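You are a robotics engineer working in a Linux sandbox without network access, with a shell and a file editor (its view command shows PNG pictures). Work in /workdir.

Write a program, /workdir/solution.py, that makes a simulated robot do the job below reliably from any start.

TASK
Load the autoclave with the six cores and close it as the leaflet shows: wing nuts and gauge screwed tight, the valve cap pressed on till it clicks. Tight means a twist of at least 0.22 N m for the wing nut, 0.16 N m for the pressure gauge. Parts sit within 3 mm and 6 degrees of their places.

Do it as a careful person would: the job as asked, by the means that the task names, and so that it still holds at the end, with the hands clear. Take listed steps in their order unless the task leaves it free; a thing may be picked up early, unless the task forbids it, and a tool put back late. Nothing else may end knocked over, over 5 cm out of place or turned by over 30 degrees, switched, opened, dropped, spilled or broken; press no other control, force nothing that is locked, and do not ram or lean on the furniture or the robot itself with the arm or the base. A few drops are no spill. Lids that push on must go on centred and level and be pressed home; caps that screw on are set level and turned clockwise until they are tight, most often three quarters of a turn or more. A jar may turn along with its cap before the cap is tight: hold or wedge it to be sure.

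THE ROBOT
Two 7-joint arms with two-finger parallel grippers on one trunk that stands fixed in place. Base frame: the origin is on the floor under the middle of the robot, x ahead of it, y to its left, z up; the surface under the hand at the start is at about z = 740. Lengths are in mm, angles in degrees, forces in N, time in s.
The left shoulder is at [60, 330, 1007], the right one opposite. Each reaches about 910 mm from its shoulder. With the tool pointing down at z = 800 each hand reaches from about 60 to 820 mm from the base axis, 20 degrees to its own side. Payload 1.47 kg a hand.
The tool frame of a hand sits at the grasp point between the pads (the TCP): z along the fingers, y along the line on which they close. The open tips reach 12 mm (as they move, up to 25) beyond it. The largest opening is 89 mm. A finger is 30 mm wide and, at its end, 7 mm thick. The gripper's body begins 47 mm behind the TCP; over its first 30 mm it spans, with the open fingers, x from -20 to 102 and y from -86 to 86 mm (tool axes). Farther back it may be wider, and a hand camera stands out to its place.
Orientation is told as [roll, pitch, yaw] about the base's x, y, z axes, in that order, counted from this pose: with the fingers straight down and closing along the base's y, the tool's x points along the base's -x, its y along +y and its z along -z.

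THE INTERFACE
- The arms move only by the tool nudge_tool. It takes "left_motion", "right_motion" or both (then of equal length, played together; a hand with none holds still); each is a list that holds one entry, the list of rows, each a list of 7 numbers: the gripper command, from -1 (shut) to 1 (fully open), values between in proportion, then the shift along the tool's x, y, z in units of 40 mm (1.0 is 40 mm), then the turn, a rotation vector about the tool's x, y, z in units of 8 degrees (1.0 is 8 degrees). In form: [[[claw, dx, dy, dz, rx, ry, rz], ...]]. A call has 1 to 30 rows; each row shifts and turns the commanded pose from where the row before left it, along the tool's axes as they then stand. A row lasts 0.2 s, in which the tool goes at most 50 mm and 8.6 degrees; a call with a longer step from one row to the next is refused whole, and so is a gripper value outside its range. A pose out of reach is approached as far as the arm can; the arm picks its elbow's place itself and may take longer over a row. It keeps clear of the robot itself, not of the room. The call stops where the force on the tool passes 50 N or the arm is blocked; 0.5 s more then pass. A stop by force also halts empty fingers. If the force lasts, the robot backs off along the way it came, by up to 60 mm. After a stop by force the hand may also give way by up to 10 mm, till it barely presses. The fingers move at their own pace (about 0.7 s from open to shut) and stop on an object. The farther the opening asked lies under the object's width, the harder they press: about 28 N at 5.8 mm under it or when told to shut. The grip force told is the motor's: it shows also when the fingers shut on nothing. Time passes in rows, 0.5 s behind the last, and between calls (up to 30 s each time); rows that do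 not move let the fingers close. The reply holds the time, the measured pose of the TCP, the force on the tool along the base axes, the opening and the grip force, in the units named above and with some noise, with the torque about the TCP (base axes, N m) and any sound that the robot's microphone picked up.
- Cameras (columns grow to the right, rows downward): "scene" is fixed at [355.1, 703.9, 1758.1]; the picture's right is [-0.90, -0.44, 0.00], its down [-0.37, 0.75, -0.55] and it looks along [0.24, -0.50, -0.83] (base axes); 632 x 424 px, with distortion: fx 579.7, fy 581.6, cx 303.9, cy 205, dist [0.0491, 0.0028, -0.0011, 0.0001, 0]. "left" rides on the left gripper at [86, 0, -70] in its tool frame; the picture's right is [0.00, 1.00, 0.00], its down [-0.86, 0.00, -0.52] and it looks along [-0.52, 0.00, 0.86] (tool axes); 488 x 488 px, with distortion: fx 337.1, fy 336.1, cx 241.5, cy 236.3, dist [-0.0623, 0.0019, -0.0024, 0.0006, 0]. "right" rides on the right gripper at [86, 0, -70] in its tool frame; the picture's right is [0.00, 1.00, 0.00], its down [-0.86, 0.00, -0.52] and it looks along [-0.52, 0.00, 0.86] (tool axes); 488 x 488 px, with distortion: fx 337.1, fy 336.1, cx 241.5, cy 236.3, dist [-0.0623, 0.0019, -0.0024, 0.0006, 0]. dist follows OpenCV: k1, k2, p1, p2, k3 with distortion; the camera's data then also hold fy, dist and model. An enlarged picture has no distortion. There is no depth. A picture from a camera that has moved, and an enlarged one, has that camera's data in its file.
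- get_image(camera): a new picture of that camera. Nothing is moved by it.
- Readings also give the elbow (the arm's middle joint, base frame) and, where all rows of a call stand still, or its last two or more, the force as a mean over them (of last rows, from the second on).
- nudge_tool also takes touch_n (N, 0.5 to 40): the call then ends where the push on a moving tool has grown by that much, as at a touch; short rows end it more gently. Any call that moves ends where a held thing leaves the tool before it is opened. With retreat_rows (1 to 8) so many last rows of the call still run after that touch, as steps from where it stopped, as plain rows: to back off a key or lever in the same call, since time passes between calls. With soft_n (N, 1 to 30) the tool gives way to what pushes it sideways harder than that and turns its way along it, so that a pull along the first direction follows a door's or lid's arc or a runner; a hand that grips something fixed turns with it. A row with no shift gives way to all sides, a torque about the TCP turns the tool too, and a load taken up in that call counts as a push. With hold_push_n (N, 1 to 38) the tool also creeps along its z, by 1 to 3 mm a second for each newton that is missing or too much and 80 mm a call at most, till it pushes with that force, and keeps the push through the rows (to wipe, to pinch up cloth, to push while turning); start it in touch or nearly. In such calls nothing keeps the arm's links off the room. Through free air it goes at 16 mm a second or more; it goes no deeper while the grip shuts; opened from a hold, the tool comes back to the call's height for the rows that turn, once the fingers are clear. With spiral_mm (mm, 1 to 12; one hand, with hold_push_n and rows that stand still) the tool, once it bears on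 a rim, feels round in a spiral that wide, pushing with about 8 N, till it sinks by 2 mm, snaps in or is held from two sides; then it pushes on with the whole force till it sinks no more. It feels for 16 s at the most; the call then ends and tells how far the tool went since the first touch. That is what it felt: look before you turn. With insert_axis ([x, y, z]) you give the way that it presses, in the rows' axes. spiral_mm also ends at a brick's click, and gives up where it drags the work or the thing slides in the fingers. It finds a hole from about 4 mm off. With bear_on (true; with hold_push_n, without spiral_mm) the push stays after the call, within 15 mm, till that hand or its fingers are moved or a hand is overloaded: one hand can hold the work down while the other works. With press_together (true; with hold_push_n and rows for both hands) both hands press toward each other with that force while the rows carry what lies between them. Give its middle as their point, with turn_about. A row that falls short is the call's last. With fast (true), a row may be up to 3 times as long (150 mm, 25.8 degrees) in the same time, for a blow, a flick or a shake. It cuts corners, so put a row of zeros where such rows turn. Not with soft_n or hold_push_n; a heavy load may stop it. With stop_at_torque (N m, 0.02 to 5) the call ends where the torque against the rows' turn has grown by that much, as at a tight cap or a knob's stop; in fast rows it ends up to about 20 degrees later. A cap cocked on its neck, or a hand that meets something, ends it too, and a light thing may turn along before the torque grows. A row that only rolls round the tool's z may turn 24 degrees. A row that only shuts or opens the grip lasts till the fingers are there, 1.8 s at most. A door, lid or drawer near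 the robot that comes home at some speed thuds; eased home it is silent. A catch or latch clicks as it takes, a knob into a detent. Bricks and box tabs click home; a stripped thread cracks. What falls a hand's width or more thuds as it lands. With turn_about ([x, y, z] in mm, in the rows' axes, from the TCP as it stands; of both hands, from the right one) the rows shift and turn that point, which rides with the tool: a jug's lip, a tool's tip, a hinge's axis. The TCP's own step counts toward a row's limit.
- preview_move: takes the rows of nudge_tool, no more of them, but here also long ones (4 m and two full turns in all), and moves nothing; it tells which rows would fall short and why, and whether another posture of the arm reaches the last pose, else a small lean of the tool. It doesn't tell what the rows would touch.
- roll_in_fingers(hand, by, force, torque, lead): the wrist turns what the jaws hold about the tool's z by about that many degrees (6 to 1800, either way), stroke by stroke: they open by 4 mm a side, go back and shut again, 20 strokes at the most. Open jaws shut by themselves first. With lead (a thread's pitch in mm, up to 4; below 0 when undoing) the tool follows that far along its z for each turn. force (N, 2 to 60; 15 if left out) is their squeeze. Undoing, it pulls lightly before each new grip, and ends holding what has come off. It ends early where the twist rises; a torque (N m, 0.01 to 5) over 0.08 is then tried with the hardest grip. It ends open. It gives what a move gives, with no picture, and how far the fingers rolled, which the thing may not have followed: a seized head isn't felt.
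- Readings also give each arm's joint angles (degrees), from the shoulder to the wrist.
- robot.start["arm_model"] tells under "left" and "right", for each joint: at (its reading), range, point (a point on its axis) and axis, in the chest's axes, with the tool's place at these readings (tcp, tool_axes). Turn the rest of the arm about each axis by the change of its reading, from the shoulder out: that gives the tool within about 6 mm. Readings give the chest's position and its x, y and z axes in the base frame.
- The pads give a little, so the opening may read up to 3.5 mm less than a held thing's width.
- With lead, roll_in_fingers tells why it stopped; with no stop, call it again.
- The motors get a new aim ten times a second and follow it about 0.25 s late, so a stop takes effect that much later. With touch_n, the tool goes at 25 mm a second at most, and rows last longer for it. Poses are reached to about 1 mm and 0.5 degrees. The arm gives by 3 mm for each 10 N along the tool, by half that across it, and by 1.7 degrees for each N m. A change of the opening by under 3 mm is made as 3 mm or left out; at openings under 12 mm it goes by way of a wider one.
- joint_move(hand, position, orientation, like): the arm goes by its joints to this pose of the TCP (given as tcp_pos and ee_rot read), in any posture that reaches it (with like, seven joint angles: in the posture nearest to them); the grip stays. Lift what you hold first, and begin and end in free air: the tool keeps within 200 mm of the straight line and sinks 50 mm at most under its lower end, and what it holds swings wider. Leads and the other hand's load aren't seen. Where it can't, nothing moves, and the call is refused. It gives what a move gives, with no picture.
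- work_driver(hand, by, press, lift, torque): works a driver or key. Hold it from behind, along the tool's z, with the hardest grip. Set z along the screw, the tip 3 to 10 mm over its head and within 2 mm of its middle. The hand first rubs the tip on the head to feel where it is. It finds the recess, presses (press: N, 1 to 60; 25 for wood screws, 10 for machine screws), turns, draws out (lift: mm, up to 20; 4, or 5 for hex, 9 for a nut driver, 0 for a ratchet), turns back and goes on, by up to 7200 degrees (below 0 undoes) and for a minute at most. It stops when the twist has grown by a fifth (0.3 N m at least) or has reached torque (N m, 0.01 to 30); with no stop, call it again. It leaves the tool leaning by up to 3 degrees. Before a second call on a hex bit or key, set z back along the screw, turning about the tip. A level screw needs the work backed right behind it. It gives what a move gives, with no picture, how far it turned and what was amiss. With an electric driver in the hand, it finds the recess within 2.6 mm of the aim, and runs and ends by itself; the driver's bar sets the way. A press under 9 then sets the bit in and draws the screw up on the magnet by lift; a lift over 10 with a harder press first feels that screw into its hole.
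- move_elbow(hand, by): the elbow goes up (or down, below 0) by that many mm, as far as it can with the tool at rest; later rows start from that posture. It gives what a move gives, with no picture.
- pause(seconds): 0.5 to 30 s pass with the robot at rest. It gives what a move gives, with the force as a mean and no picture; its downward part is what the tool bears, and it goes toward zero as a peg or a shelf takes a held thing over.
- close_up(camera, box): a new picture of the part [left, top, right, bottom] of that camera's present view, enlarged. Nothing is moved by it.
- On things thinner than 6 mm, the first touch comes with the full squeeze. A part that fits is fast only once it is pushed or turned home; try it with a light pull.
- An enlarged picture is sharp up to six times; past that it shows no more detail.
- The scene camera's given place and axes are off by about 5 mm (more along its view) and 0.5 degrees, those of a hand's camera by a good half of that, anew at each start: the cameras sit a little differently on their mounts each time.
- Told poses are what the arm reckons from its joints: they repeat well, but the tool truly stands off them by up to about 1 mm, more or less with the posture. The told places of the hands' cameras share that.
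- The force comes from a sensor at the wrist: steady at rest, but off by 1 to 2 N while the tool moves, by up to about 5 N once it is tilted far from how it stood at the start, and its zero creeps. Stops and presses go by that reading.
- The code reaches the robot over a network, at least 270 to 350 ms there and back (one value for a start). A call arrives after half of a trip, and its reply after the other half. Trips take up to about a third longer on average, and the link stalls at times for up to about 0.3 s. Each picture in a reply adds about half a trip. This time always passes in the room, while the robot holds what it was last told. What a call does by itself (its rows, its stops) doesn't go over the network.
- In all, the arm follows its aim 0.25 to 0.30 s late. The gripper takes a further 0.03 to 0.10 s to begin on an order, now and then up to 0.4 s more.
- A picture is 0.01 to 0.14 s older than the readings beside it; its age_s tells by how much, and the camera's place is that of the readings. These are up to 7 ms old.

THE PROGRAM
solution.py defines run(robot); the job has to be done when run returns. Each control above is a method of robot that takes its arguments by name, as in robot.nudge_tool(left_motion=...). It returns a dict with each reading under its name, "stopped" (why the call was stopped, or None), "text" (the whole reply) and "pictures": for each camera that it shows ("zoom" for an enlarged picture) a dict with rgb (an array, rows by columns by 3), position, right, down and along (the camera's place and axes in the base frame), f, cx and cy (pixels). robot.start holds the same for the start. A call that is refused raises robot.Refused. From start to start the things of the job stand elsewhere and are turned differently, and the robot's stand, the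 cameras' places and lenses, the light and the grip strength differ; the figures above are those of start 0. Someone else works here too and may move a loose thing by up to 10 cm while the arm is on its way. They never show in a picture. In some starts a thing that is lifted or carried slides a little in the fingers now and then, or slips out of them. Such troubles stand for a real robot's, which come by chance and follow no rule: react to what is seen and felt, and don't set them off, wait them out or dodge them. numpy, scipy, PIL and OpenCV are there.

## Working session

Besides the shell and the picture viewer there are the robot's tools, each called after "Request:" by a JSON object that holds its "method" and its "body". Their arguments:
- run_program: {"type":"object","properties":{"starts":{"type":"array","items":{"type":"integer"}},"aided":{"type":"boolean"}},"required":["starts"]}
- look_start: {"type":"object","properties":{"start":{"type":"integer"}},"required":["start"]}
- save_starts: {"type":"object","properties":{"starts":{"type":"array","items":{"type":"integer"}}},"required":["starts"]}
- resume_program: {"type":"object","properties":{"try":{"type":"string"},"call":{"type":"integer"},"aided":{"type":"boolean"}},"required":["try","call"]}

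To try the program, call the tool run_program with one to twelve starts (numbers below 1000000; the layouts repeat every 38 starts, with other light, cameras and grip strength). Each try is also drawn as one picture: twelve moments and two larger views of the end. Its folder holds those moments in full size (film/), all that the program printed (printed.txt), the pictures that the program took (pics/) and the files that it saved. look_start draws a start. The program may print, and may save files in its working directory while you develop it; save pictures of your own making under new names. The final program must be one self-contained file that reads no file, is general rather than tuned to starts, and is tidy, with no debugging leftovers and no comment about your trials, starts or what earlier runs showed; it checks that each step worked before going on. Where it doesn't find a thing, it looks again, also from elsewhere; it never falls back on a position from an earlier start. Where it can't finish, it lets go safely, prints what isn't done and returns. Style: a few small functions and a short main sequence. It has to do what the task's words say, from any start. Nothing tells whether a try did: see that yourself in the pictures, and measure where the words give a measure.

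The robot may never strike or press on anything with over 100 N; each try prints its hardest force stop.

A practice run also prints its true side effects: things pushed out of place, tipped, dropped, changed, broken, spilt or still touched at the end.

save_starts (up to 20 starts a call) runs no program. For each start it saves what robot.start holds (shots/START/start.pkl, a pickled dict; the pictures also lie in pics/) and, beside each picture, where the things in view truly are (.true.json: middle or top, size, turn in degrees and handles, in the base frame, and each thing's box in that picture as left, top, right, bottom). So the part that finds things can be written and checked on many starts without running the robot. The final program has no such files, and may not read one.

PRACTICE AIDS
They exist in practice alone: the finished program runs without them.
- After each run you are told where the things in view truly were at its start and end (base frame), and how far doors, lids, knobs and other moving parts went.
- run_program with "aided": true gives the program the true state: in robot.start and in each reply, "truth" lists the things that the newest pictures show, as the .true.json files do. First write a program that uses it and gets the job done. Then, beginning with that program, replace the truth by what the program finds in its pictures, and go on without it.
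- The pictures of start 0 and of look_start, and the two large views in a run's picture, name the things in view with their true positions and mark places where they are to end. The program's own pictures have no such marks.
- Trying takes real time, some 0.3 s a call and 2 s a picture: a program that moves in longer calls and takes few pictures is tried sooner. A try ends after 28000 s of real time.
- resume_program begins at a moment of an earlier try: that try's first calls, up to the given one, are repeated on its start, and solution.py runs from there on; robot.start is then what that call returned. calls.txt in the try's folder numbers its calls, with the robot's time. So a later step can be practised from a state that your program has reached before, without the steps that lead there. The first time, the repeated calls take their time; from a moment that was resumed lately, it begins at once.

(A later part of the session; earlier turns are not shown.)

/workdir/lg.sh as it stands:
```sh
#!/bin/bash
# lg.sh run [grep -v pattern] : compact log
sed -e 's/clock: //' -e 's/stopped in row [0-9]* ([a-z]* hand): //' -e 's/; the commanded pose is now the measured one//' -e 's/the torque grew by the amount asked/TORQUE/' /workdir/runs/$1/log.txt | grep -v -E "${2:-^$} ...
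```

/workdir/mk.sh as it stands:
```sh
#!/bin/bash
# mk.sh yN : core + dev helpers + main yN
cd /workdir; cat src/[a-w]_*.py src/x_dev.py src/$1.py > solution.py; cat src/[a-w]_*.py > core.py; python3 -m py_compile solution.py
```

```bash
cd /workdir && for r in 032_start12 032_start7; do ./lg.sh $r 'twist|hover|level|shut|calib|off \[|miss|firm|pot |plan|in hand' 200 | awk '$1>=70' | grep -v -E "inspect c|fit .*sl[0-9]\." ; done
```

```text
  78 inspect wing nut [656.64  64.03 840.1 ] score 0.82 [650.2 73.5 748.0 sl90.0@-60 hx30.0]
  81   fit [649.4 73.4 747.0 sl90.0@-60 hx30.0] 0.73
  81 drag wing nut 7.99 left [651.8 64.8 783.1 sl155.0@-100 hx-100.0] [70.48 25.65  0.  ]
  83     off end [ -0.13  -0.01 119.11]
  85   on it left [653.4 64.0 784.1 sl155.2@-99 hx-99.7] err [0. 0. 0.] w 0.0 F [-0.6  1.3  2.4] T [-0.05 -0.05  0.05] 128.7 TOUCH
  86   dragged left [723.3 89.8 773.1 sl155.1@-99 hx-99.7] err [ -0.58   0.15 -11.  ] w 0.0 F [-0.2  1.   1.4] T [-0.06 -0.01  0.04] 132.8
  93 inspect wing nut [723.7  90.  832.7] score 0.78 [681.2 83.5 748.0 sl90.0@-60 hx30.0]
  96   fit [681.7 83.4 748.4 sl90.4@-60 hx29.9] 0.89
 101 inspect wing nut [ 600. -350.  740.] score 0.67 [607.5 -468.5 748.0 sl90.0@120 hx-150.0]
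 104 inspect wing nut [ 602. -459.  748.] score 0.82 [606.5 -467.5 748.0 sl90.0@120 hx-150.0]
 107   fit [607.3 -467.0 748.6 sl90.1@122 hx-147.8] 0.89
 107 drag wing nut 1.49 right [604.1 -461.9 780.5 sl180.0@0 hx20.0] [-37.5  -64.95   0.  ]
 110     off end [-0.26  0.24 80.8 ]
 112   on it right [604.7 -461.0 780.0 sl179.5@73 hx20.0] err [0. 0. 0.] w 0.0 F [0.4 0.  1.3] T [0.04 0.05 0.  ] 186.6 TOUCH
 113   dragged right [569.0 -525.1 779.5 sl179.3@47 hx20.0] err [ 1.8   0.85 -0.5 ] w 0.0 F [2.2 1.  5.3] T [0.08 0.07 0.  ] 190.5
 120 inspect wing nut [ 567.2 -526.1  845.4] score 0.77 [575.7 -526.6 748.0 sl90.0@120 hx-150.0]
 123   fit [575.4 -526.1 747.8 sl91.9@121 hx-148.7] 0.76
 168     off end [ 0.2   0.39 36.12]
 177     off end [ 0.03  0.16 97.73]
 179   set: rise -3.0 gap -0.2 part [548.0 10.0 760.2 sl0.2@-62 hx120.3] goal [548.6 10.1 760.3 sl0.1@-22 hx120.2] left [547.6 10.5 837.4 sl179.6@-163 hx-59.0] err [0. 0. 0.] w 8.0 F [-0.6  0.3 -1.4] 
 187   check carrier [549.4 9.6 760.5 sl0.1@22 hx121.5] goal [548.9 10.4 760.5 sl0.1@5 hx120.2] 0.86
 200     off end [ 0.28 -0.48 73.86]
 214     off end [ 0.05 -0.27 77.77]
 217     off end [ 0.05 -0.37 16.34]
 218   set: rise 13.5 gap 4.4 part [535.3 34.6 768.8 sl0.1@-10 hx-63.4] goal [534.7 33.8 764.4 sl0.0@115 hx-63.5] right [541.9 21.2 811.5 sl168.4@117 hx117.0] err [0. 0. 0.] w 27.2 F [1.3 0.9 2.1] T [
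 226   check core [534.3 33.0 765.6 sl0.1@139 hx-64.1] goal [534.1 34.2 765.6 sl0.1@130 hx-63.4] 0.77
 226   tray [0.5 -0.8 -80.0 sl0.1@-175 hx121.3] -> [0.6 -0.8 -80.0 sl0.1@157 hx121.1] 0.83 core in tray [28.22 -0.1   4.28]
 239     off end [ 0.4  -0.05 79.03]
 250     off end [ 0.47  0.59 75.3 ]
 253     off end [-0.43 -0.01 18.46]
 254   set: rise 16.3 gap 12.6 part [535.7 -15.3 776.9 sl0.5@-155 hx62.4] goal [535.7 -15.1 764.4 sl0.1@117 hx62.4] left [543.5 -0.1 814.6 sl162.4@-120 hx-117.0] err [0. 0. 0.] w 27.6 F [-0.5  0.7  1.
 256     off end [-0.33 -0.21 13.66]
 264   check core [536.1 -14.0 764.5 sl0.2@116 hx61.6] goal [535.8 -15.2 764.5 sl0.1@116 hx62.5] 0.67
 264   tray [0.6 -0.8 -80.0 sl0.1@157 hx121.1] -> [0.6 -0.7 -80.0 sl0.1@141 hx120.9] 0.74 core in tray [-13.55  23.79   3.99]
 277     off end [ 0.68  0.24 75.97]
 287     off end [-0.4   1.17 75.46]
 290     off end [-0.2  -0.13 19.51]
 291   set: rise 15.8 gap 10.2 part [577.8 9.4 775.1 sl0.2@-76 hx-0.9] goal [577.5 9.0 764.9 sl0.2@106 hx-0.7] right [561.5 9.6 813.2 sl170.1@-8 hx-177.9] err [0. 0. 0.] w 27.6 F [ 0.8 -0.6  1. ] T [0
 296     off end [-0.2  -0.23 10.61]
 304   check core [578.0 10.3 764.6 sl0.2@113 hx-1.1] goal [577.6 9.2 764.6 sl0.2@114 hx-0.8] 0.56
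 304   tray [0.6 -0.7 -80.0 sl0.1@141 hx120.9] -> [0.4 -0.7 -80.0 sl0.1@151 hx120.6] 0.73 core in tray [-13.44 -25.87   4.  ]
  79 inspect wing nut [435.4  -64.36 839.94] score 0.83 [445.0 -68.2 748.0 sl90.0@165 hx-105.0]
  79 UNWIND [-31.5 -27.3  80.8 146.8  -2.9  24.5  68.4] (array([[ 48.13,  -4.28,  -0.31, 143.24, -49.98,  36.75, 102.28]]), array([29.49]))
  84   fit [445.0 -68.7 748.1 sl89.9@163 hx-107.5] 0.92
  84 drag wing nut 3.69 right [442.6 -68.1 784.2 sl155.0@-20 hx160.0] [-70.48 -25.65   0.  ]
  87     off end [ 0.33 -0.61 95.89]
  89   on it right [444.1 -67.1 784.4 sl154.7@-18 hx160.2] err [0. 0. 0.] w 0.0 F [-0.4  0.   0.9] T [ 0.01 -0.03  0.02] 142.1 TOUCH
  90   dragged right [374.7 -91.9 783.4 sl154.5@-18 hx160.1] err [ 1.08  0.85 -1.  ] w 0.0 F [2.3 0.4 6.7] T [ 0.05 -0.05  0.02] 146.1
  97 inspect wing nut [372.2 -93.5 849.8] score 0.81 [377.8 -89.3 748.0 sl90.0@165 hx-105.0]
 100   fit [377.9 -90.9 748.2 sl90.2@160 hx-110.3] 0.84
 103 inspect wing nut [ 600. -350.  740.] score 0.46 [512.0 -366.0 740.0 sl0.0@0 hx60.0]
 106 inspect wing nut [ 512.   -366.    750.95] score 0.82 [514.5 -373.5 748.0 sl90.0@120 hx-150.0]
 109   fit [512.5 -374.4 748.4 sl90.0@114 hx-155.8] 0.9
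 109 drag wing nut 4.97 right [510.1 -369.0 780.3 sl180.0@0 hx80.0] [-70.48 -25.65   0.  ]
 111     off end [ 0.21 -0.43 75.96]
 113   on it right [511.2 -368.8 780.4 sl179.9@170 hx80.0] err [0. 0. 0.] w 0.0 F [-0.2 -0.1  1.1] T [ 0.07 -0.02  0.  ] 195.2 TOUCH
 114   dragged right [442.9 -394.9 779.7 sl179.6@-10 hx80.1] err [ 2.18 -0.45 -0.7 ] w 0.0 F [2.8 0.4 5.9] T [ 0.04 -0.06  0.  ] 199.1
 121 inspect wing nut [ 440.  -395.1  847.6] score 0.77 [449.5 -397.6 748.0 sl90.0@120 hx-150.0]
 121 UNWIND [-63.  -60.7  80.1 156.7  51.2  39.2  32.9] (array([[  6.12, -17.7 ,  -0.13, 156.92, -49.6 ,  38.22, 105.08]]), array([19.08]))
 126   fit [448.4 -398.3 748.3 sl91.6@115 hx-154.5] 0.81
 171     off end [ 0.1  -0.5  36.79]
 188     off end [ 0.02 -0.18 97.31]
 190   set: rise -3.0 gap -0.9 part [548.3 -41.7 759.4 sl0.3@151 hx-120.1] goal [548.5 -41.1 760.3 sl0.1@28 hx-120.4] left [548.4 -40.9 837.1 sl179.6@-157 hx56.8] err [0. 0. 0.] w 8.1 F [-0.1 -0.1 -1.
 198   check carrier [548.9 -40.9 759.8 sl0.1@23 hx-121.5] goal [548.0 -40.8 759.7 sl0.1@32 hx-120.5] 0.86
 208     off end [ 0.2   0.05 81.46]
 217     off end [ 0.04  0.04 74.88]
 220     off end [ 0.44  0.04 18.96]
 221   set: rise 16.7 gap 13.2 part [534.8 -65.6 777.3 sl0.2@-5 hx60.8] goal [534.5 -65.8 764.2 sl0.1@-108 hx60.7] left [543.0 -48.9 813.1 sl162.4@-118 hx-117.9] err [0. 0. 0.] w 27.7 F [-0.7 -0.2  0.
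 227     off end [-0.16  0.04 13.66]
 235   check core [534.0 -63.7 764.0 sl0.1@-112 hx59.9] goal [534.2 -65.3 764.0 sl0.1@-113 hx60.6] 0.73
 235   tray [1.2 -0.1 -80.1 sl0.2@-154 hx-121.1] -> [1.4 -0.1 -80.0 sl0.1@-153 hx-121.5] 0.76 core in tray [27.41 -1.01  3.99]
 245     off end [ 0.05  0.12 78.76]
 254     off end [-0.2   0.22 75.71]
 258     off end [-0.7   0.02 16.57]
 259   set: rise 14.2 gap 7.6 part [578.0 -42.7 771.7 sl0.7@137 hx179.7] goal [577.6 -42.5 764.0 sl0.0@-68 hx179.3] left [563.5 -41.4 811.7 sl171.9@2 hx-0.6] err [0. 0. 0.] w 27.7 F [-0.3  0.2  0.7] T
 261     off end [-0.3   0.02  8.47]
 269   check core [577.4 -41.5 763.9 sl0.0@-108 hx178.7] goal [577.7 -42.1 763.9 sl0.0@-108 hx179.2] 0.75
 269   tray [1.4 -0.1 -80.0 sl0.1@-153 hx-121.5] -> [1.0 -0.1 -80.1 sl0.1@-165 hx-121.3] 0.79 core in tray [-14.76  24.41   4.  ]
 269 UNWIND [-36.   59.5  80.2 104.1 -45.1  47.1 -33. ] (array([[ 25.61,  21.27,   0.52, 104.76,  39.06,  44.25, -86.27]]), array([44.5]))
 283     off end [ 0.27 -0.18 76.72]
 293     off end [ 0.46 -0.38 76.01]
 296     off end [-0.14 -0.28 17.77]
 297   set: rise 15.2 gap 10.8 part [536.6 -15.6 775.0 sl0.1@-6 hx-65.5] goal [535.9 -15.9 764.2 sl0.0@129 hx-65.6] right [542.8 -29.9 812.6 sl168.5@113 hx114.1] err [0. 0. 0.] w 27.7 F [1.1 0.  0.4] 
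 304     off end [-0.04 -0.78 11.67]
 312   check core [535.7 -16.3 764.1 sl0.1@130 hx-64.6] goal [535.4 -16.0 764.1 sl0.1@126 hx-65.4] 0.77
 312   tray [1.0 -0.1 -80.1 sl0.1@-165 hx-121.3] -> [1.3 -0.2 -80.1 sl0.1@-164 hx-121.6] 0.79 core in tray [-13.92 -24.67   4.  ]
```

```bash
cd /workdir && ./mk.sh y9
```

```text
(no output)
```

Request:
{"method": "run_program", "body": {"starts": [8,10]}}

```text
start 8: the program ran to its end; ended at 1518 s after 874 calls; force stops 0; side effects: none; picture: runs/033_start8/film.png
truly, at the start (base frame, mm): lower carrier middle [585.0, 128.0, 779.0], turned 3.0 degrees; core shelf middle [386.0, 127.0, 754.0], turned 115.0 degrees; concrete core middle [347.0, 234.0, 752.0], turned 177.0 degrees; concrete core middle [472.0, 251.0, 752.0], turned -65.0 degrees; concrete core middle [401.0, 302.0, 752.0], turned -17.0 degrees; concrete core middle [413.0, 386.0, 752.0], turned -114.0 degrees; concrete core middle [687.0, 124.0, 752.0], turned 30.0 degrees; concrete core middle [335.0, 314.0, 752.0], turned -166.0 degrees; red seal middle [649.0, 373.0, 744.0], turned -89.0 degrees; autoclave lid middle [525.0, -246.0, 760.0], turned -175.0 degrees; thick washer middle [337.0, -191.0, 757.0], turned -94.0 degrees; thick washer middle [333.0, -241.0, 757.0], turned -94.0 degrees; thick washer middle [329.0, -291.0, 757.0], turned -94.0 degrees; thick washer middle [326.0, -341.0, 757.0], turned -94.0 degrees; wing nut middle [392.0, -27.0, 748.0], turned -8.0 degrees; wing nut middle [685.0, -232.0, 748.0], turned 52.0 degrees
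truly, at the end (base frame, mm): lower carrier middle [498.0, -41.0, 799.0], turned 32.0 degrees; core shelf middle [498.0, -41.0, 808.0], turned -91.0 degrees; concrete core middle [483.0, -17.0, 776.0], turned -98.0 degrees; concrete core middle [484.0, -17.0, 810.0], turned 32.0 degrees; concrete core middle [526.0, -42.0, 810.0], turned 136.0 degrees; concrete core middle [488.0, -66.0, 779.0], turned 20.0 degrees; concrete core middle [526.0, -41.0, 776.0], turned 103.0 degrees; concrete core middle [483.0, -66.0, 810.0], turned -168.0 degrees; red seal middle [498.0, -40.0, 844.0], turned 165.0 degrees; autoclave lid middle [498.0, -40.0, 868.0], turned -90.0 degrees; thick washer middle [545.0, 7.0, 856.0], turned -102.0 degrees; thick washer middle [545.0, -87.0, 856.0], turned -64.0 degrees; wing nut middle [392.0, -27.0, 748.0], turned -8.0 degrees; wing nut middle [693.0, -202.0, 748.0], turned 101.0 degrees; wing nut middle [686.0, -324.0, 748.0], turned 25.0 degrees; wing nut middle [597.0, -486.0, 748.0], turned -30.0 degrees
LOST the jaws have missed the wing nut

start 10: the program crashed; ended at 1904 s after 1019 calls; force stops 0; side effects: clave nut2 is still touched; picture: runs/033_start10/film.png
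truly, at the start (base frame, mm): lower carrier middle [617.0, 144.0, 779.0], turned -80.0 degrees; core shelf middle [391.0, 71.0, 754.0], turned 27.0 degrees; concrete core middle [715.0, 109.0, 752.0], turned -154.0 degrees; concrete core middle [334.0, 321.0, 752.0], turned -122.0 degrees; concrete core middle [615.0, 280.0, 752.0], turned 122.0 degrees; concrete core middle [681.0, 288.0, 752.0], turned -122.0 degrees; concrete core middle [721.0, 182.0, 752.0], turned -179.0 degrees; concrete core middle [496.0, 319.0, 752.0], turned -82.0 degrees; red seal middle [398.0, 216.0, 744.0], turned -81.0 degrees; autoclave lid middle [583.0, -249.0, 760.0], turned 179.0 degrees; thick washer middle [369.0, -249.0, 757.0], turned -69.0 degrees; thick washer middle [386.0, -296.0, 757.0], turned -69.0 degrees; thick washer middle [404.0, -343.0, 757.0], turned -69.0 degrees; thick washer middle [421.0, -390.0, 757.0], turned -69.0 degrees; wing nut middle [416.0, -463.0, 748.0], turned 164.0 degrees; wing nut middle [489.0, -413.0, 748.0], turned -84.0 degrees
truly, at the end (base frame, mm): lower carrier middle [549.0, -41.0, 799.0], turned -89.0 degrees; core shelf middle [549.0, -42.0, 808.0], turned -94.0 degrees; concrete core middle [577.0, -40.0, 776.0], turned 174.0 degrees; concrete core middle [535.0, -68.0, 778.0], turned -13.0 degrees; concrete core middle [534.0, -65.0, 810.0], turned 149.0 degrees; concrete core middle [576.0, -44.0, 810.0], turned -161.0 degrees; concrete core middle [534.0, -18.0, 776.0], turned 8.0 degrees; concrete core middle [537.0, -16.0, 810.0], turned 6.0 degrees; red seal middle [548.0, -40.0, 844.0], turned 175.0 degrees; autoclave lid middle [548.0, -40.0, 868.0], turned -91.0 degrees; thick washer middle [501.0, -86.0, 856.0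], turned -33.0 degrees; thick washer middle [594.0, -87.0, 856.0], turned 179.0 degrees; thick washer middle [501.0, 7.0, 856.0], turned 22.0 degrees; thick washer middle [595.0, 6.0, 856.0], turned -58.0 degrees; wing nut middle [501.0, 7.0, 870.0], turned -97.0 degrees; wing nut middle [595.0, 7.0, 870.0], turned -58.0 degrees
Traceback (most recent call last):
  File "solution.py", line 1024, in carry
    goal = deliver(bench, arm, kind, grip, held, goals, kind.drop if goals is seats else 3)
  File "solution.py", line 1006, in deliver
    raise Trouble(f"the {kind.name} has left the hand")
<run_path>.Trouble: the wing nut has left the hand

During handling of the above exception, another exception occurred:

Traceback (most recent call last):
  File "solution.py", line 1251, in run
    assemble(bench)
    ~~~~~~~~^^^^^^^
  File "solution.py", line 1201, in assemble
    nuts.append(persist(install, bench, NUT, pose(stud + 26.5 * UP) @ ANY_TURN))
                ~~~~~~~^^^^^^^^^^^^^^^^^^^^^^^^^^^^^^^^^^^^^^^^^^^^^^^^^^^^^^^^
  File "solution.py", line 1160, in persist
    return step(bench, kind, *details)
  File "solution.py", line 1173, in install
    goal, seated = carry(bench, kind, find(bench, kind, bench.near), bench.pot @ seats)
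                   ~~~~~^^^^^^^^^^^^^^^^^^^^^^^^^^^^^^^^^^^^^^^^^^^^^^^^^^^^^^^^^^^^^^^
  File "solution.py", line 1028, in carry
    glide(bench, arm, source, apply(held, kind.shape.corners))
    ~~~~~^^^^^^^^^^^^^^^^^^^^^^^^^^^^^^^^^^^^^^^^^^^^^^^^^^^^^
  File "solution.py", line 631, in glide
    arm.park()
    ~~~~~~~~^^
  File "solution.py", line 183, in park
    self.travel(pose([330, 480 * side, 1020], pointing(180 + 30 * side)))
    ~~~~~~~~~~~^^^^^^^^^^^^^^^^^^^^^^^^^^^^^^^^^^^^^^^^^^^^^^^^^^^^^^^^^^
  File "solution.py", line 144, in travel
    self.read(self.robot.joint_move(hand=self.name, position=frame[:3, 3].tolist(), orientation=angles.tolist(),
              ~~~~~~~~~~~~~~~~~~~~~^^^^^^^^^^^^^^^^^^^^^^^^^^^^^^^^^^^^^^^^^^^^^^^^^^^^^^^^^^^^^^^^^^^^^^^^^^^^^
  File "solution.py", line 1224, in f
    s.n+=1;r=getattr(s.r,k)(**kw);s.last=r
             ~~~~~~~~~~~~~~^^^^^^
Refused: it found no way there; nothing moved
```

```bash
cd /workdir; ./lg.sh 033_start8 'twist|hover|level|shut|calib|off \[|miss \[|pot |inspect|stroke' 170 | awk '$1>=100' | grep -E "core|TROUBLE|!!|UNW|tray|set:|off end|LOST|firm" | grep -v plan | awk '$1<=215'; echo; ./lg.sh 033_start10 'twist|hover|level|shut|calib|off \[|miss \[|pot |inspect|stroke' 170 | awk '$1>=100' | grep -E "core|TROUBLE|!!|UNW|tray|set:|off end|LOST|firm" | grep -v plan | awk '$1<=230'
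```

```text
 118     off end [-0.3   0.34 78.5 ]
 125     firm [7.8 0.2 40.3 sl169.7@-2 hx180.0] 0.67 slid [6.4 -0.0 41.3 sl168.3@0 hx179.3] 0.81
 128     off end [-0.7  -0.68 73.34]
 131     off end [-0.3  -0.18 18.84]
 132   set: rise 16.1 gap 9.8 part [483.0 -17.5 773.8 sl0.4@89 hx-62.8] goal [483.2 -17.6 764.0 sl0.0@108 hx-63.2] right [489.5 -30.3 813.0 sl168.7@117 hx116.5] err [0. 0
 139     off end [ 0.3   0.62 10.34]
 147   check core [483.1 -18.0 764.6 sl0.0@131 hx-62.2] goal [483.0 -17.9 764.6 sl0.0@118 hx-63.1] 0.76
 147   tray [0.2 -1.4 -80.0 sl0.1@-174 hx121.9] -> [0.1 -1.3 -80.0 sl0.1@-175 hx121.9] 0.82 core in tray [28.32 -0.07  4.  ]
 159     off end [-0.18 -0.38 79.79]
 167     firm [8.5 -0.3 41.1 sl163.8@1 hx-179.6] 0.56 slid [7.4 -0.5 42.1 sl162.8@2 hx180.0] 0.81
 170     off end [ 0.94  0.38 74.19]
 173     off end [ 0.14  0.28 20.36]
 174   set: rise 16.3 gap 11.7 part [484.5 -66.7 775.8 sl0.1@-83 hx63.0] goal [484.7 -67.0 764.1 sl0.0@135 hx62.7] left [493.4 -49.4 813.8 sl162.9@-120 hx-116.8] err [0. 
 176     off end [-0.16  0.18 12.56]
 184   check core [486.8 -67.2 764.0 sl0.1@121 hx63.4] goal [484.4 -67.1 764.0 sl0.1@122 hx62.8] 0.68
 184   tray [0.1 -1.3 -80.0 sl0.1@-175 hx121.9] -> [0.2 -1.2 -80.0 sl0.1@-179 hx121.3] 0.72 core in tray [-15.91  22.71   3.99]
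 195     off end [ 0.44  0.8  78.59]
 203     firm [-8.3 -0.9 41.1 sl170.4@171 hx178.9] 0.76 slid [-8.4 -0.5 41.0 sl172.4@-173 hx-178.8] 0.88
 206     off end [-0.04  0.1  76.48]
 209     off end [ 0.16  0.2  17.43]
 210   set: rise 14.2 gap 7.3 part [526.3 -41.6 771.6 sl0.3@-123 hx-0.8] goal [526.3 -41.4 764.3 sl0.0@108 hx-1.0] left [512.5 -40.7 811.1 sl172.3@-5 hx-179.5] err [0. 0.

 116     off end [-0.22  0.36 77.54]
 123     firm [-6.1 -0.4 41.2 sl170.1@171 hx178.4] 0.74 slid [-4.9 0.0 40.2 sl168.1@-177 hx-179.2] 0.79
 127     firm [-6.1 -0.0 41.2 sl170.2@171 hx177.4] 0.78 slid [-4.9 0.4 40.2 sl168.2@-177 hx-179.0] 0.82
 130     off end [-0.01  0.15 73.33]
 134     off end [-0.21 -0.55 18.31]
 135   set: rise 15.7 gap 7.8 part [533.7 -15.3 772.1 sl0.1@-12 hx111.3] goal [533.7 -15.4 764.3 sl0.0@-36 hx111.1] left [539.0 -27.2 811.7 sl170.2@118 hx-71.6] err [0. 0
 137     off end [0.09 0.15 8.41]
 145   check core [533.4 -17.1 764.1 sl0.0@-155 hx111.3] goal [533.8 -15.5 764.1 sl0.0@-173 hx111.1] 0.6
 145   tray [1.2 -1.3 -80.0 sl0.1@72 hx121.4] -> [1.3 -1.3 -80.0 sl0.1@83 hx121.9] 0.74 core in tray [27.9   0.99  3.78]
 159     off end [-0.47 -0.52 77.76]
 167     firm [8.1 0.7 40.9 sl170.0@-5 hx179.3] 0.61 slid [7.2 0.7 41.4 sl168.9@-5 hx-179.9] 0.82
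 170     off end [ 0.24  0.05 74.8 ]
 174     off end [-0.16 -0.65 19.62]
 175   set: rise 17.1 gap 9.6 part [537.1 -67.5 773.8 sl0.2@-48 hx69.5] goal [537.0 -67.3 764.1 sl0.1@-119 hx69.8] right [542.5 -53.5 813.0 sl169.0@-107 hx-110.5] err [0.
 177     off end [ 0.24 -0.25 10.32]
 185   check core [535.8 -67.6 764.4 sl0.1@-123 hx69.6] goal [536.8 -67.2 764.4 sl0.1@-123 hx69.6] 0.63
 185   tray [1.3 -1.3 -80.0 sl0.1@83 hx121.9] -> [1.2 -1.2 -80.0 sl0.0@88 hx121.2] 0.67 core in tray [-14.54  25.57   4.01]
 198     off end [-0.92 -0.09 77.05]
 205     firm [7.6 -0.9 40.7 sl170.2@-8 hx179.3] 0.75 slid [7.3 -1.1 41.7 sl172.8@-3 hx-178.7] 0.79
 207     off end [ 0.18  0.11 73.64]
 211     off end [ 0.18  0.51 20.56]
 212   set: rise 17.6 gap 9.3 part [578.2 -39.7 773.3 sl0.3@112 hx177.0] goal [577.3 -39.7 764.0 sl0.1@-101 hx176.8] left [563.7 -40.4 812.1 sl170.1@3 hx-3.9] err [0. 0. 
 219     off end [ 0.28 -0.99 10.46]
 227   check core [576.3 -39.9 763.8 sl0.1@-122 hx176.6] goal [577.3 -39.1 763.8 sl0.1@-122 hx176.8] 0.5
 227   tray [1.2 -1.2 -80.0 sl0.0@88 hx121.2] -> [1.1 -1.4 -80.0 sl0.1@100 hx121.6] 0.79 core in tray [-14.52 -23.47   4.  ]
```

```bash
cd /workdir && ./lg.sh 033_start8 'twist|hover|level|calib|off |miss \[|firm|pot |inspect' 200 | awk '$1>=600' | head -70
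```

```text
 602 TROUBLE the lid does not go down
 612   fit [527.0 -246.5 739.7 sl0.0@105 hx-174.7] 0.77
 612 plan lid right cost 0.34 of 175 direct tool [527.0 -246.5 779.3 sl180.0@0 hx-24.7] in part [0.0 0.0 39.5 sl180.0@0 hx150.0]
 620   shut right [526.8 -246.4 779.5 sl179.7@137 hx-24.3] err [ 0.32 -0.14  0.54] w 21.6 F [0.34 0.14 0.45] T [0.02 0.   0.04] 1050.0
 624   in hand [-0.1 0.1 40.1 sl179.7@-162 hx150.4] -> [0.2 0.2 40.1 sl179.8@-176 hx150.3] 0.78
 627   set: rise -3.0 gap -1.1 part [498.0 -40.8 847.1 sl0.2@11 hx-90.4] goal [498.2 -40.7 848.3 sl0.3@11 hx-90.5] right [498.0 -40.6 887.2 sl179.6@-147 hx59.9] err [-0.23 -0.1   1.87] w 21.6 F [ 0.3 
 635   check lid [497.9 -40.8 848.2 sl0.3@9 hx-90.0] goal [497.8 -40.8 848.3 sl0.3@7 hx-90.0] 0.72
 635 UNWIND [-28.4 -50.8  72.7 144.2  36.7  26.4  40.4] (array([[ 46.11, -15.96,  -0.14, 141.78, -57.01,  36.94, 107.76]]), array([29.88]))
 643   fit [329.4 -291.7 756.5 sl0.3@-45 hx-2.9] 0.81
 643 plan washer left cost 1.86 of 24 direct tool [329.4 -291.7 776.5 sl180.0@0 hx27.1] in part [0.0 0.0 20.1 sl180.0@0 hx180.0]
 653   shut left [329.8 -291.1 776.3 sl180.0@0 hx26.9] err [-0.09  0.43 -0.46] w 20.3 F [-0.03  0.32  0.33] T [-0.08  0.01  0.01] 1112.4
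 657   in hand [-0.1 0.4 19.6 sl180.0@0 hx179.8] -> [0.5 1.6 19.6 sl178.3@-91 hx179.0] 0.82
 664   set: rise 6.1 gap 5.5 part [544.2 4.8 859.6 sl0.4@87 hx-170.8] goal [544.2 5.3 854.0 sl0.3@3 hx-171.0] left [543.5 5.9 879.2 sl178.7@103 hx8.2] err [0. 0. 0.] w 19.5 F [0.9 0.3 0.8] T [-0.03 -0
 672   check washer [544.2 6.8 853.8 sl0.3@12 hx-169.1] goal [544.5 6.1 853.8 sl0.3@10 hx-171.3] 0.67
 680   fit [333.1 -241.8 756.8 sl0.4@-34 hx-4.5] 0.82
 680 plan washer left cost 1.78 of 24 direct tool [327.7 -244.4 776.8 sl180.0@0 hx25.5] in part [6.0 0.0 20.1 sl180.0@0 hx-180.0]
 689   shut left [328.8 -244.7 777.2 sl179.9@25 hx25.2] err [ 0.23 -0.24  0.42] w 19.2 F [-0.16  0.24 -0.03] T [-0.06 -0.03  0.01] 1177.2
 693   in hand [5.9 -0.3 20.5 sl179.9@0 hx179.7] -> [7.4 1.4 20.5 sl179.6@72 hx179.7] 0.82
 700   set: rise 4.8 gap 3.9 part [451.5 4.6 858.5 sl0.4@-9 hx160.7] goal [451.6 5.3 854.6 sl0.3@14 hx160.8] left [445.2 8.5 879.0 sl179.4@-141 hx-19.6] err [0. 0. 0.] w 19.2 F [-0.4  0.5  0.3] T [-0.
 708   check washer [450.3 5.8 854.7 sl0.2@18 hx161.4] goal [451.2 6.3 854.7 sl0.2@17 hx160.7] 0.72
 716   fit [337.2 -192.4 756.4 sl0.4@-28 hx3.1] 0.8
 716 plan washer left cost 1.78 of 24 direct tool [332.1 -195.6 776.5 sl180.0@0 hx33.1] in part [6.0 0.0 20.1 sl180.0@0 hx180.0]
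 726   shut left [332.3 -196.3 776.8 sl180.0@0 hx33.3] err [-0.46 -0.35  0.15] w 20.8 F [-0.1   0.3   0.09] T [-0.04 -0.05  0.01] 1242.3
 730   in hand [6.6 -0.0 20.2 sl180.0@0 hx-179.8] -> [6.8 1.4 20.2 sl179.3@85 hx179.5] 0.79
 737   set: rise 5.1 gap 3.9 part [451.9 -88.6 858.8 sl0.1@-168 hx-150.4] goal [451.7 -87.8 854.9 sl0.2@16 hx-150.4] left [445.1 -90.5 879.0 sl179.3@-45 hx29.1] err [0. 0. 0.] w 20.8 F [-0.1  0.6  0.6
 745   check washer [450.7 -86.1 854.6 sl0.2@24 hx-149.1] goal [451.1 -86.8 854.6 sl0.2@22 hx-150.2] 0.52
 753   fit [326.0 -342.2 756.6 sl0.3@-53 hx-4.5] 0.82
 753 plan washer left cost 1.85 of 24 direct tool [328.0 -336.5 776.7 sl180.0@0 hx-109.5] in part [6.0 0.0 20.1 sl180.0@0 hx-180.0]
 764   shut left [328.4 -337.6 776.6 sl179.6@7 hx-109.4] err [ 0.99 -0.91 -0.14] w 20.0 F [-0.3   0.17  0.38] T [-0.02 -0.04  0.  ] 1309.9
 768   in hand [5.5 1.4 19.9 sl179.6@-117 hx-179.9] -> [5.8 0.6 19.9 sl179.3@-114 hx178.1] 0.86
 774   set: rise 5.8 gap 4.8 part [544.7 -87.5 859.1 sl0.2@-38 hx98.0] goal [544.5 -87.4 854.3 sl0.2@17 hx97.8] left [544.5 -81.8 879.0 sl179.4@45 hx-83.9] err [0. 0. 0.] w 19.2 F [-0.6 -1.1  0.9] T [
 782   check washer [544.8 -87.4 853.5 sl0.2@18 hx98.5] goal [544.8 -87.1 853.5 sl0.2@17 hx97.7] 0.45
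 790   fit [676.7 -225.8 748.7 sl89.9@-38 hx51.7] 0.84
 790 plan wing nut right cost 1.69 of 117 direct tool [691.2 -244.2 767.5 sl125.1@108 hx107.7] in part [5.3 -18.8 22.8 sl132.8@129 hx-111.4]
 797   shut right [691.3 -244.2 767.8 sl125.1@107 hx107.9] err [-0.19  0.02  0.52] w 16.0 F [ 0.24 -0.34  1.15] T [-0.18  0.    0.01] 1370.3
 797 TROUBLE the jaws have missed the wing nut
 801 UNWIND [-35.7  86.4  78.2  50.2 -25.   89.4 -97.9] (array([[  -9.54,   65.21,    0.68,   48.56,   46.76,   95.83, -124.72]]), array([25.28]))
 809   fit [680.8 -222.7 748.2 sl89.5@-19 hx71.2] 0.85
 809 plan wing nut right cost 0.1 of 97 relay [510.0 160.0 748.0 sl90.0@119 hx-150.7] tool [688.5 -225.3 767.8 sl179.5@-19 hx-18.7] in part [0.0 19.6 8.4 sl90.0@-90 hx-67.3]
 816   shut right [691.0 -225.7 773.4 sl178.9@8 hx-18.9] err [ 2.25 -0.74  5.62] w 24.8 F [ 0.24 -0.28  4.85] T [ 0.03  0.   -0.03] 1409.3
 816 TROUBLE the jaws have missed the wing nut
 826   fit [681.7 -219.8 747.7 sl89.5@-14 hx76.0] 0.88
 826 plan wing nut right cost 0.23 of 95 relay [495.0 145.0 748.0 sl90.0@117 hx-153.1] tool [689.7 -221.8 767.4 sl179.5@-14 hx-13.8] in part [-0.0 19.6 8.4 sl90.0@-90 hx-90.1]
 834   shut right [691.8 -221.7 773.6 sl179.5@8 hx-14.1] err [2.29 0.18 6.14] w 24.8 F [-0.39 -0.83  5.18] T [ 0.06  0.04 -0.01] 1442.4
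 834 TROUBLE the jaws have missed the wing nut
 844   fit [682.9 -216.6 748.3 sl89.5@-10 hx80.2] 0.88
 844 plan wing nut right cost 0.42 of 82 relay [525.0 145.0 748.0 sl90.0@118 hx-151.7] tool [708.8 -220.9 768.1 sl179.5@-10 hx-9.6] in part [0.0 19.6 26.4 sl90.0@-90 hx-86.7]
 851   shut right [710.7 -221.4 771.2 sl179.5@12 hx-9.6] err [ 1.85 -0.35  3.1 ] w 12.5 F [ 0.74 -0.21  3.54] T [ 0.05  0.14 -0.02] 1475.0
 851 TROUBLE the jaws have missed the wing nut
 861   fit [682.2 -207.4 747.8 sl89.7@4 hx93.6] 0.85
 861 plan wing nut right cost 0.04 of 72 relay [510.0 160.0 748.0 sl90.0@119 hx-150.7] tool [704.4 -206.0 767.5 sl179.7@4 hx3.7] in part [0.0 19.6 22.4 sl90.0@-90 hx-84.4]
 868   shut right [705.9 -206.2 773.2 sl179.3@31 hx4.0] err [ 1.57 -0.06  5.63] w 25.3 F [ 0.4  -0.26  5.06] T [ 0.08  0.16 -0.02] 1507.2
 868 TROUBLE the jaws have missed the wing nut
 872 LOST the jaws have missed the wing nut
```

```bash
cd /workdir && ls && wc -l src/*.py && cat mk.sh lg.sh
```

```text
__pycache__
core.py
dv.py
dvo.py
ed.py
lg.sh
m1.py
m10.py
m11.py
m12.py
m2.py
m3.py
m4.py
m5.py
m6.py
m7.py
m8.py
m9.py
mk.sh
mont.py
pics
runs
shots
solution.py
src
src_bak5
start0
sv.py
t1.py
t2.py
t3.py
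t4.py
t5.py
t6.py
t7.py
truth.py
v
vis.py
   76 src/a_head.py
  111 src/b_arm.py
   83 src/c_view.py
  148 src/d_fit.py
  108 src/e_parts.py
  120 src/f_room.py
  145 src/g_find.py
  241 src/h_handle.py
  174 src/i_steps.py
   21 src/x1.py
   19 src/x2.py
   19 src/x3.py
   21 src/x4.py
   23 src/x5.py
   10 src/x6.py
   32 src/x7.py
   59 src/x_base.py
   39 src/x_dev.py
   45 src/x_exp.py
   13 src/y1.py
   14 src/y10.py
   11 src/y2.py
   20 src/y3.py
   40 src/y4.py
   51 src/y5.py
   51 src/y6.py
    9 src/y7.py
   13 src/y8.py
    9 src/y9.py
 1725 total
#!/bin/bash
# mk.sh yN : core + dev helpers + main yN
cd /workdir; cat src/[a-w]_*.py src/x_dev.py src/$1.py > solution.py; cat src/[a-w]_*.py > core.py; python3 -m py_compile solution.py
#!/bin/bash
# lg.sh run [grep -v pattern] : compact log
sed -e 's/clock: //' -e 's/stopped in row [0-9]* ([a-z]* hand): //' -e 's/; the commanded pose is now the measured one//' -e 's/the torque grew by the amount asked/TORQUE/' /workdir/runs/$1/log.txt | grep -v -E "${2:-^$}" | cut -c1-${3:-220}
```

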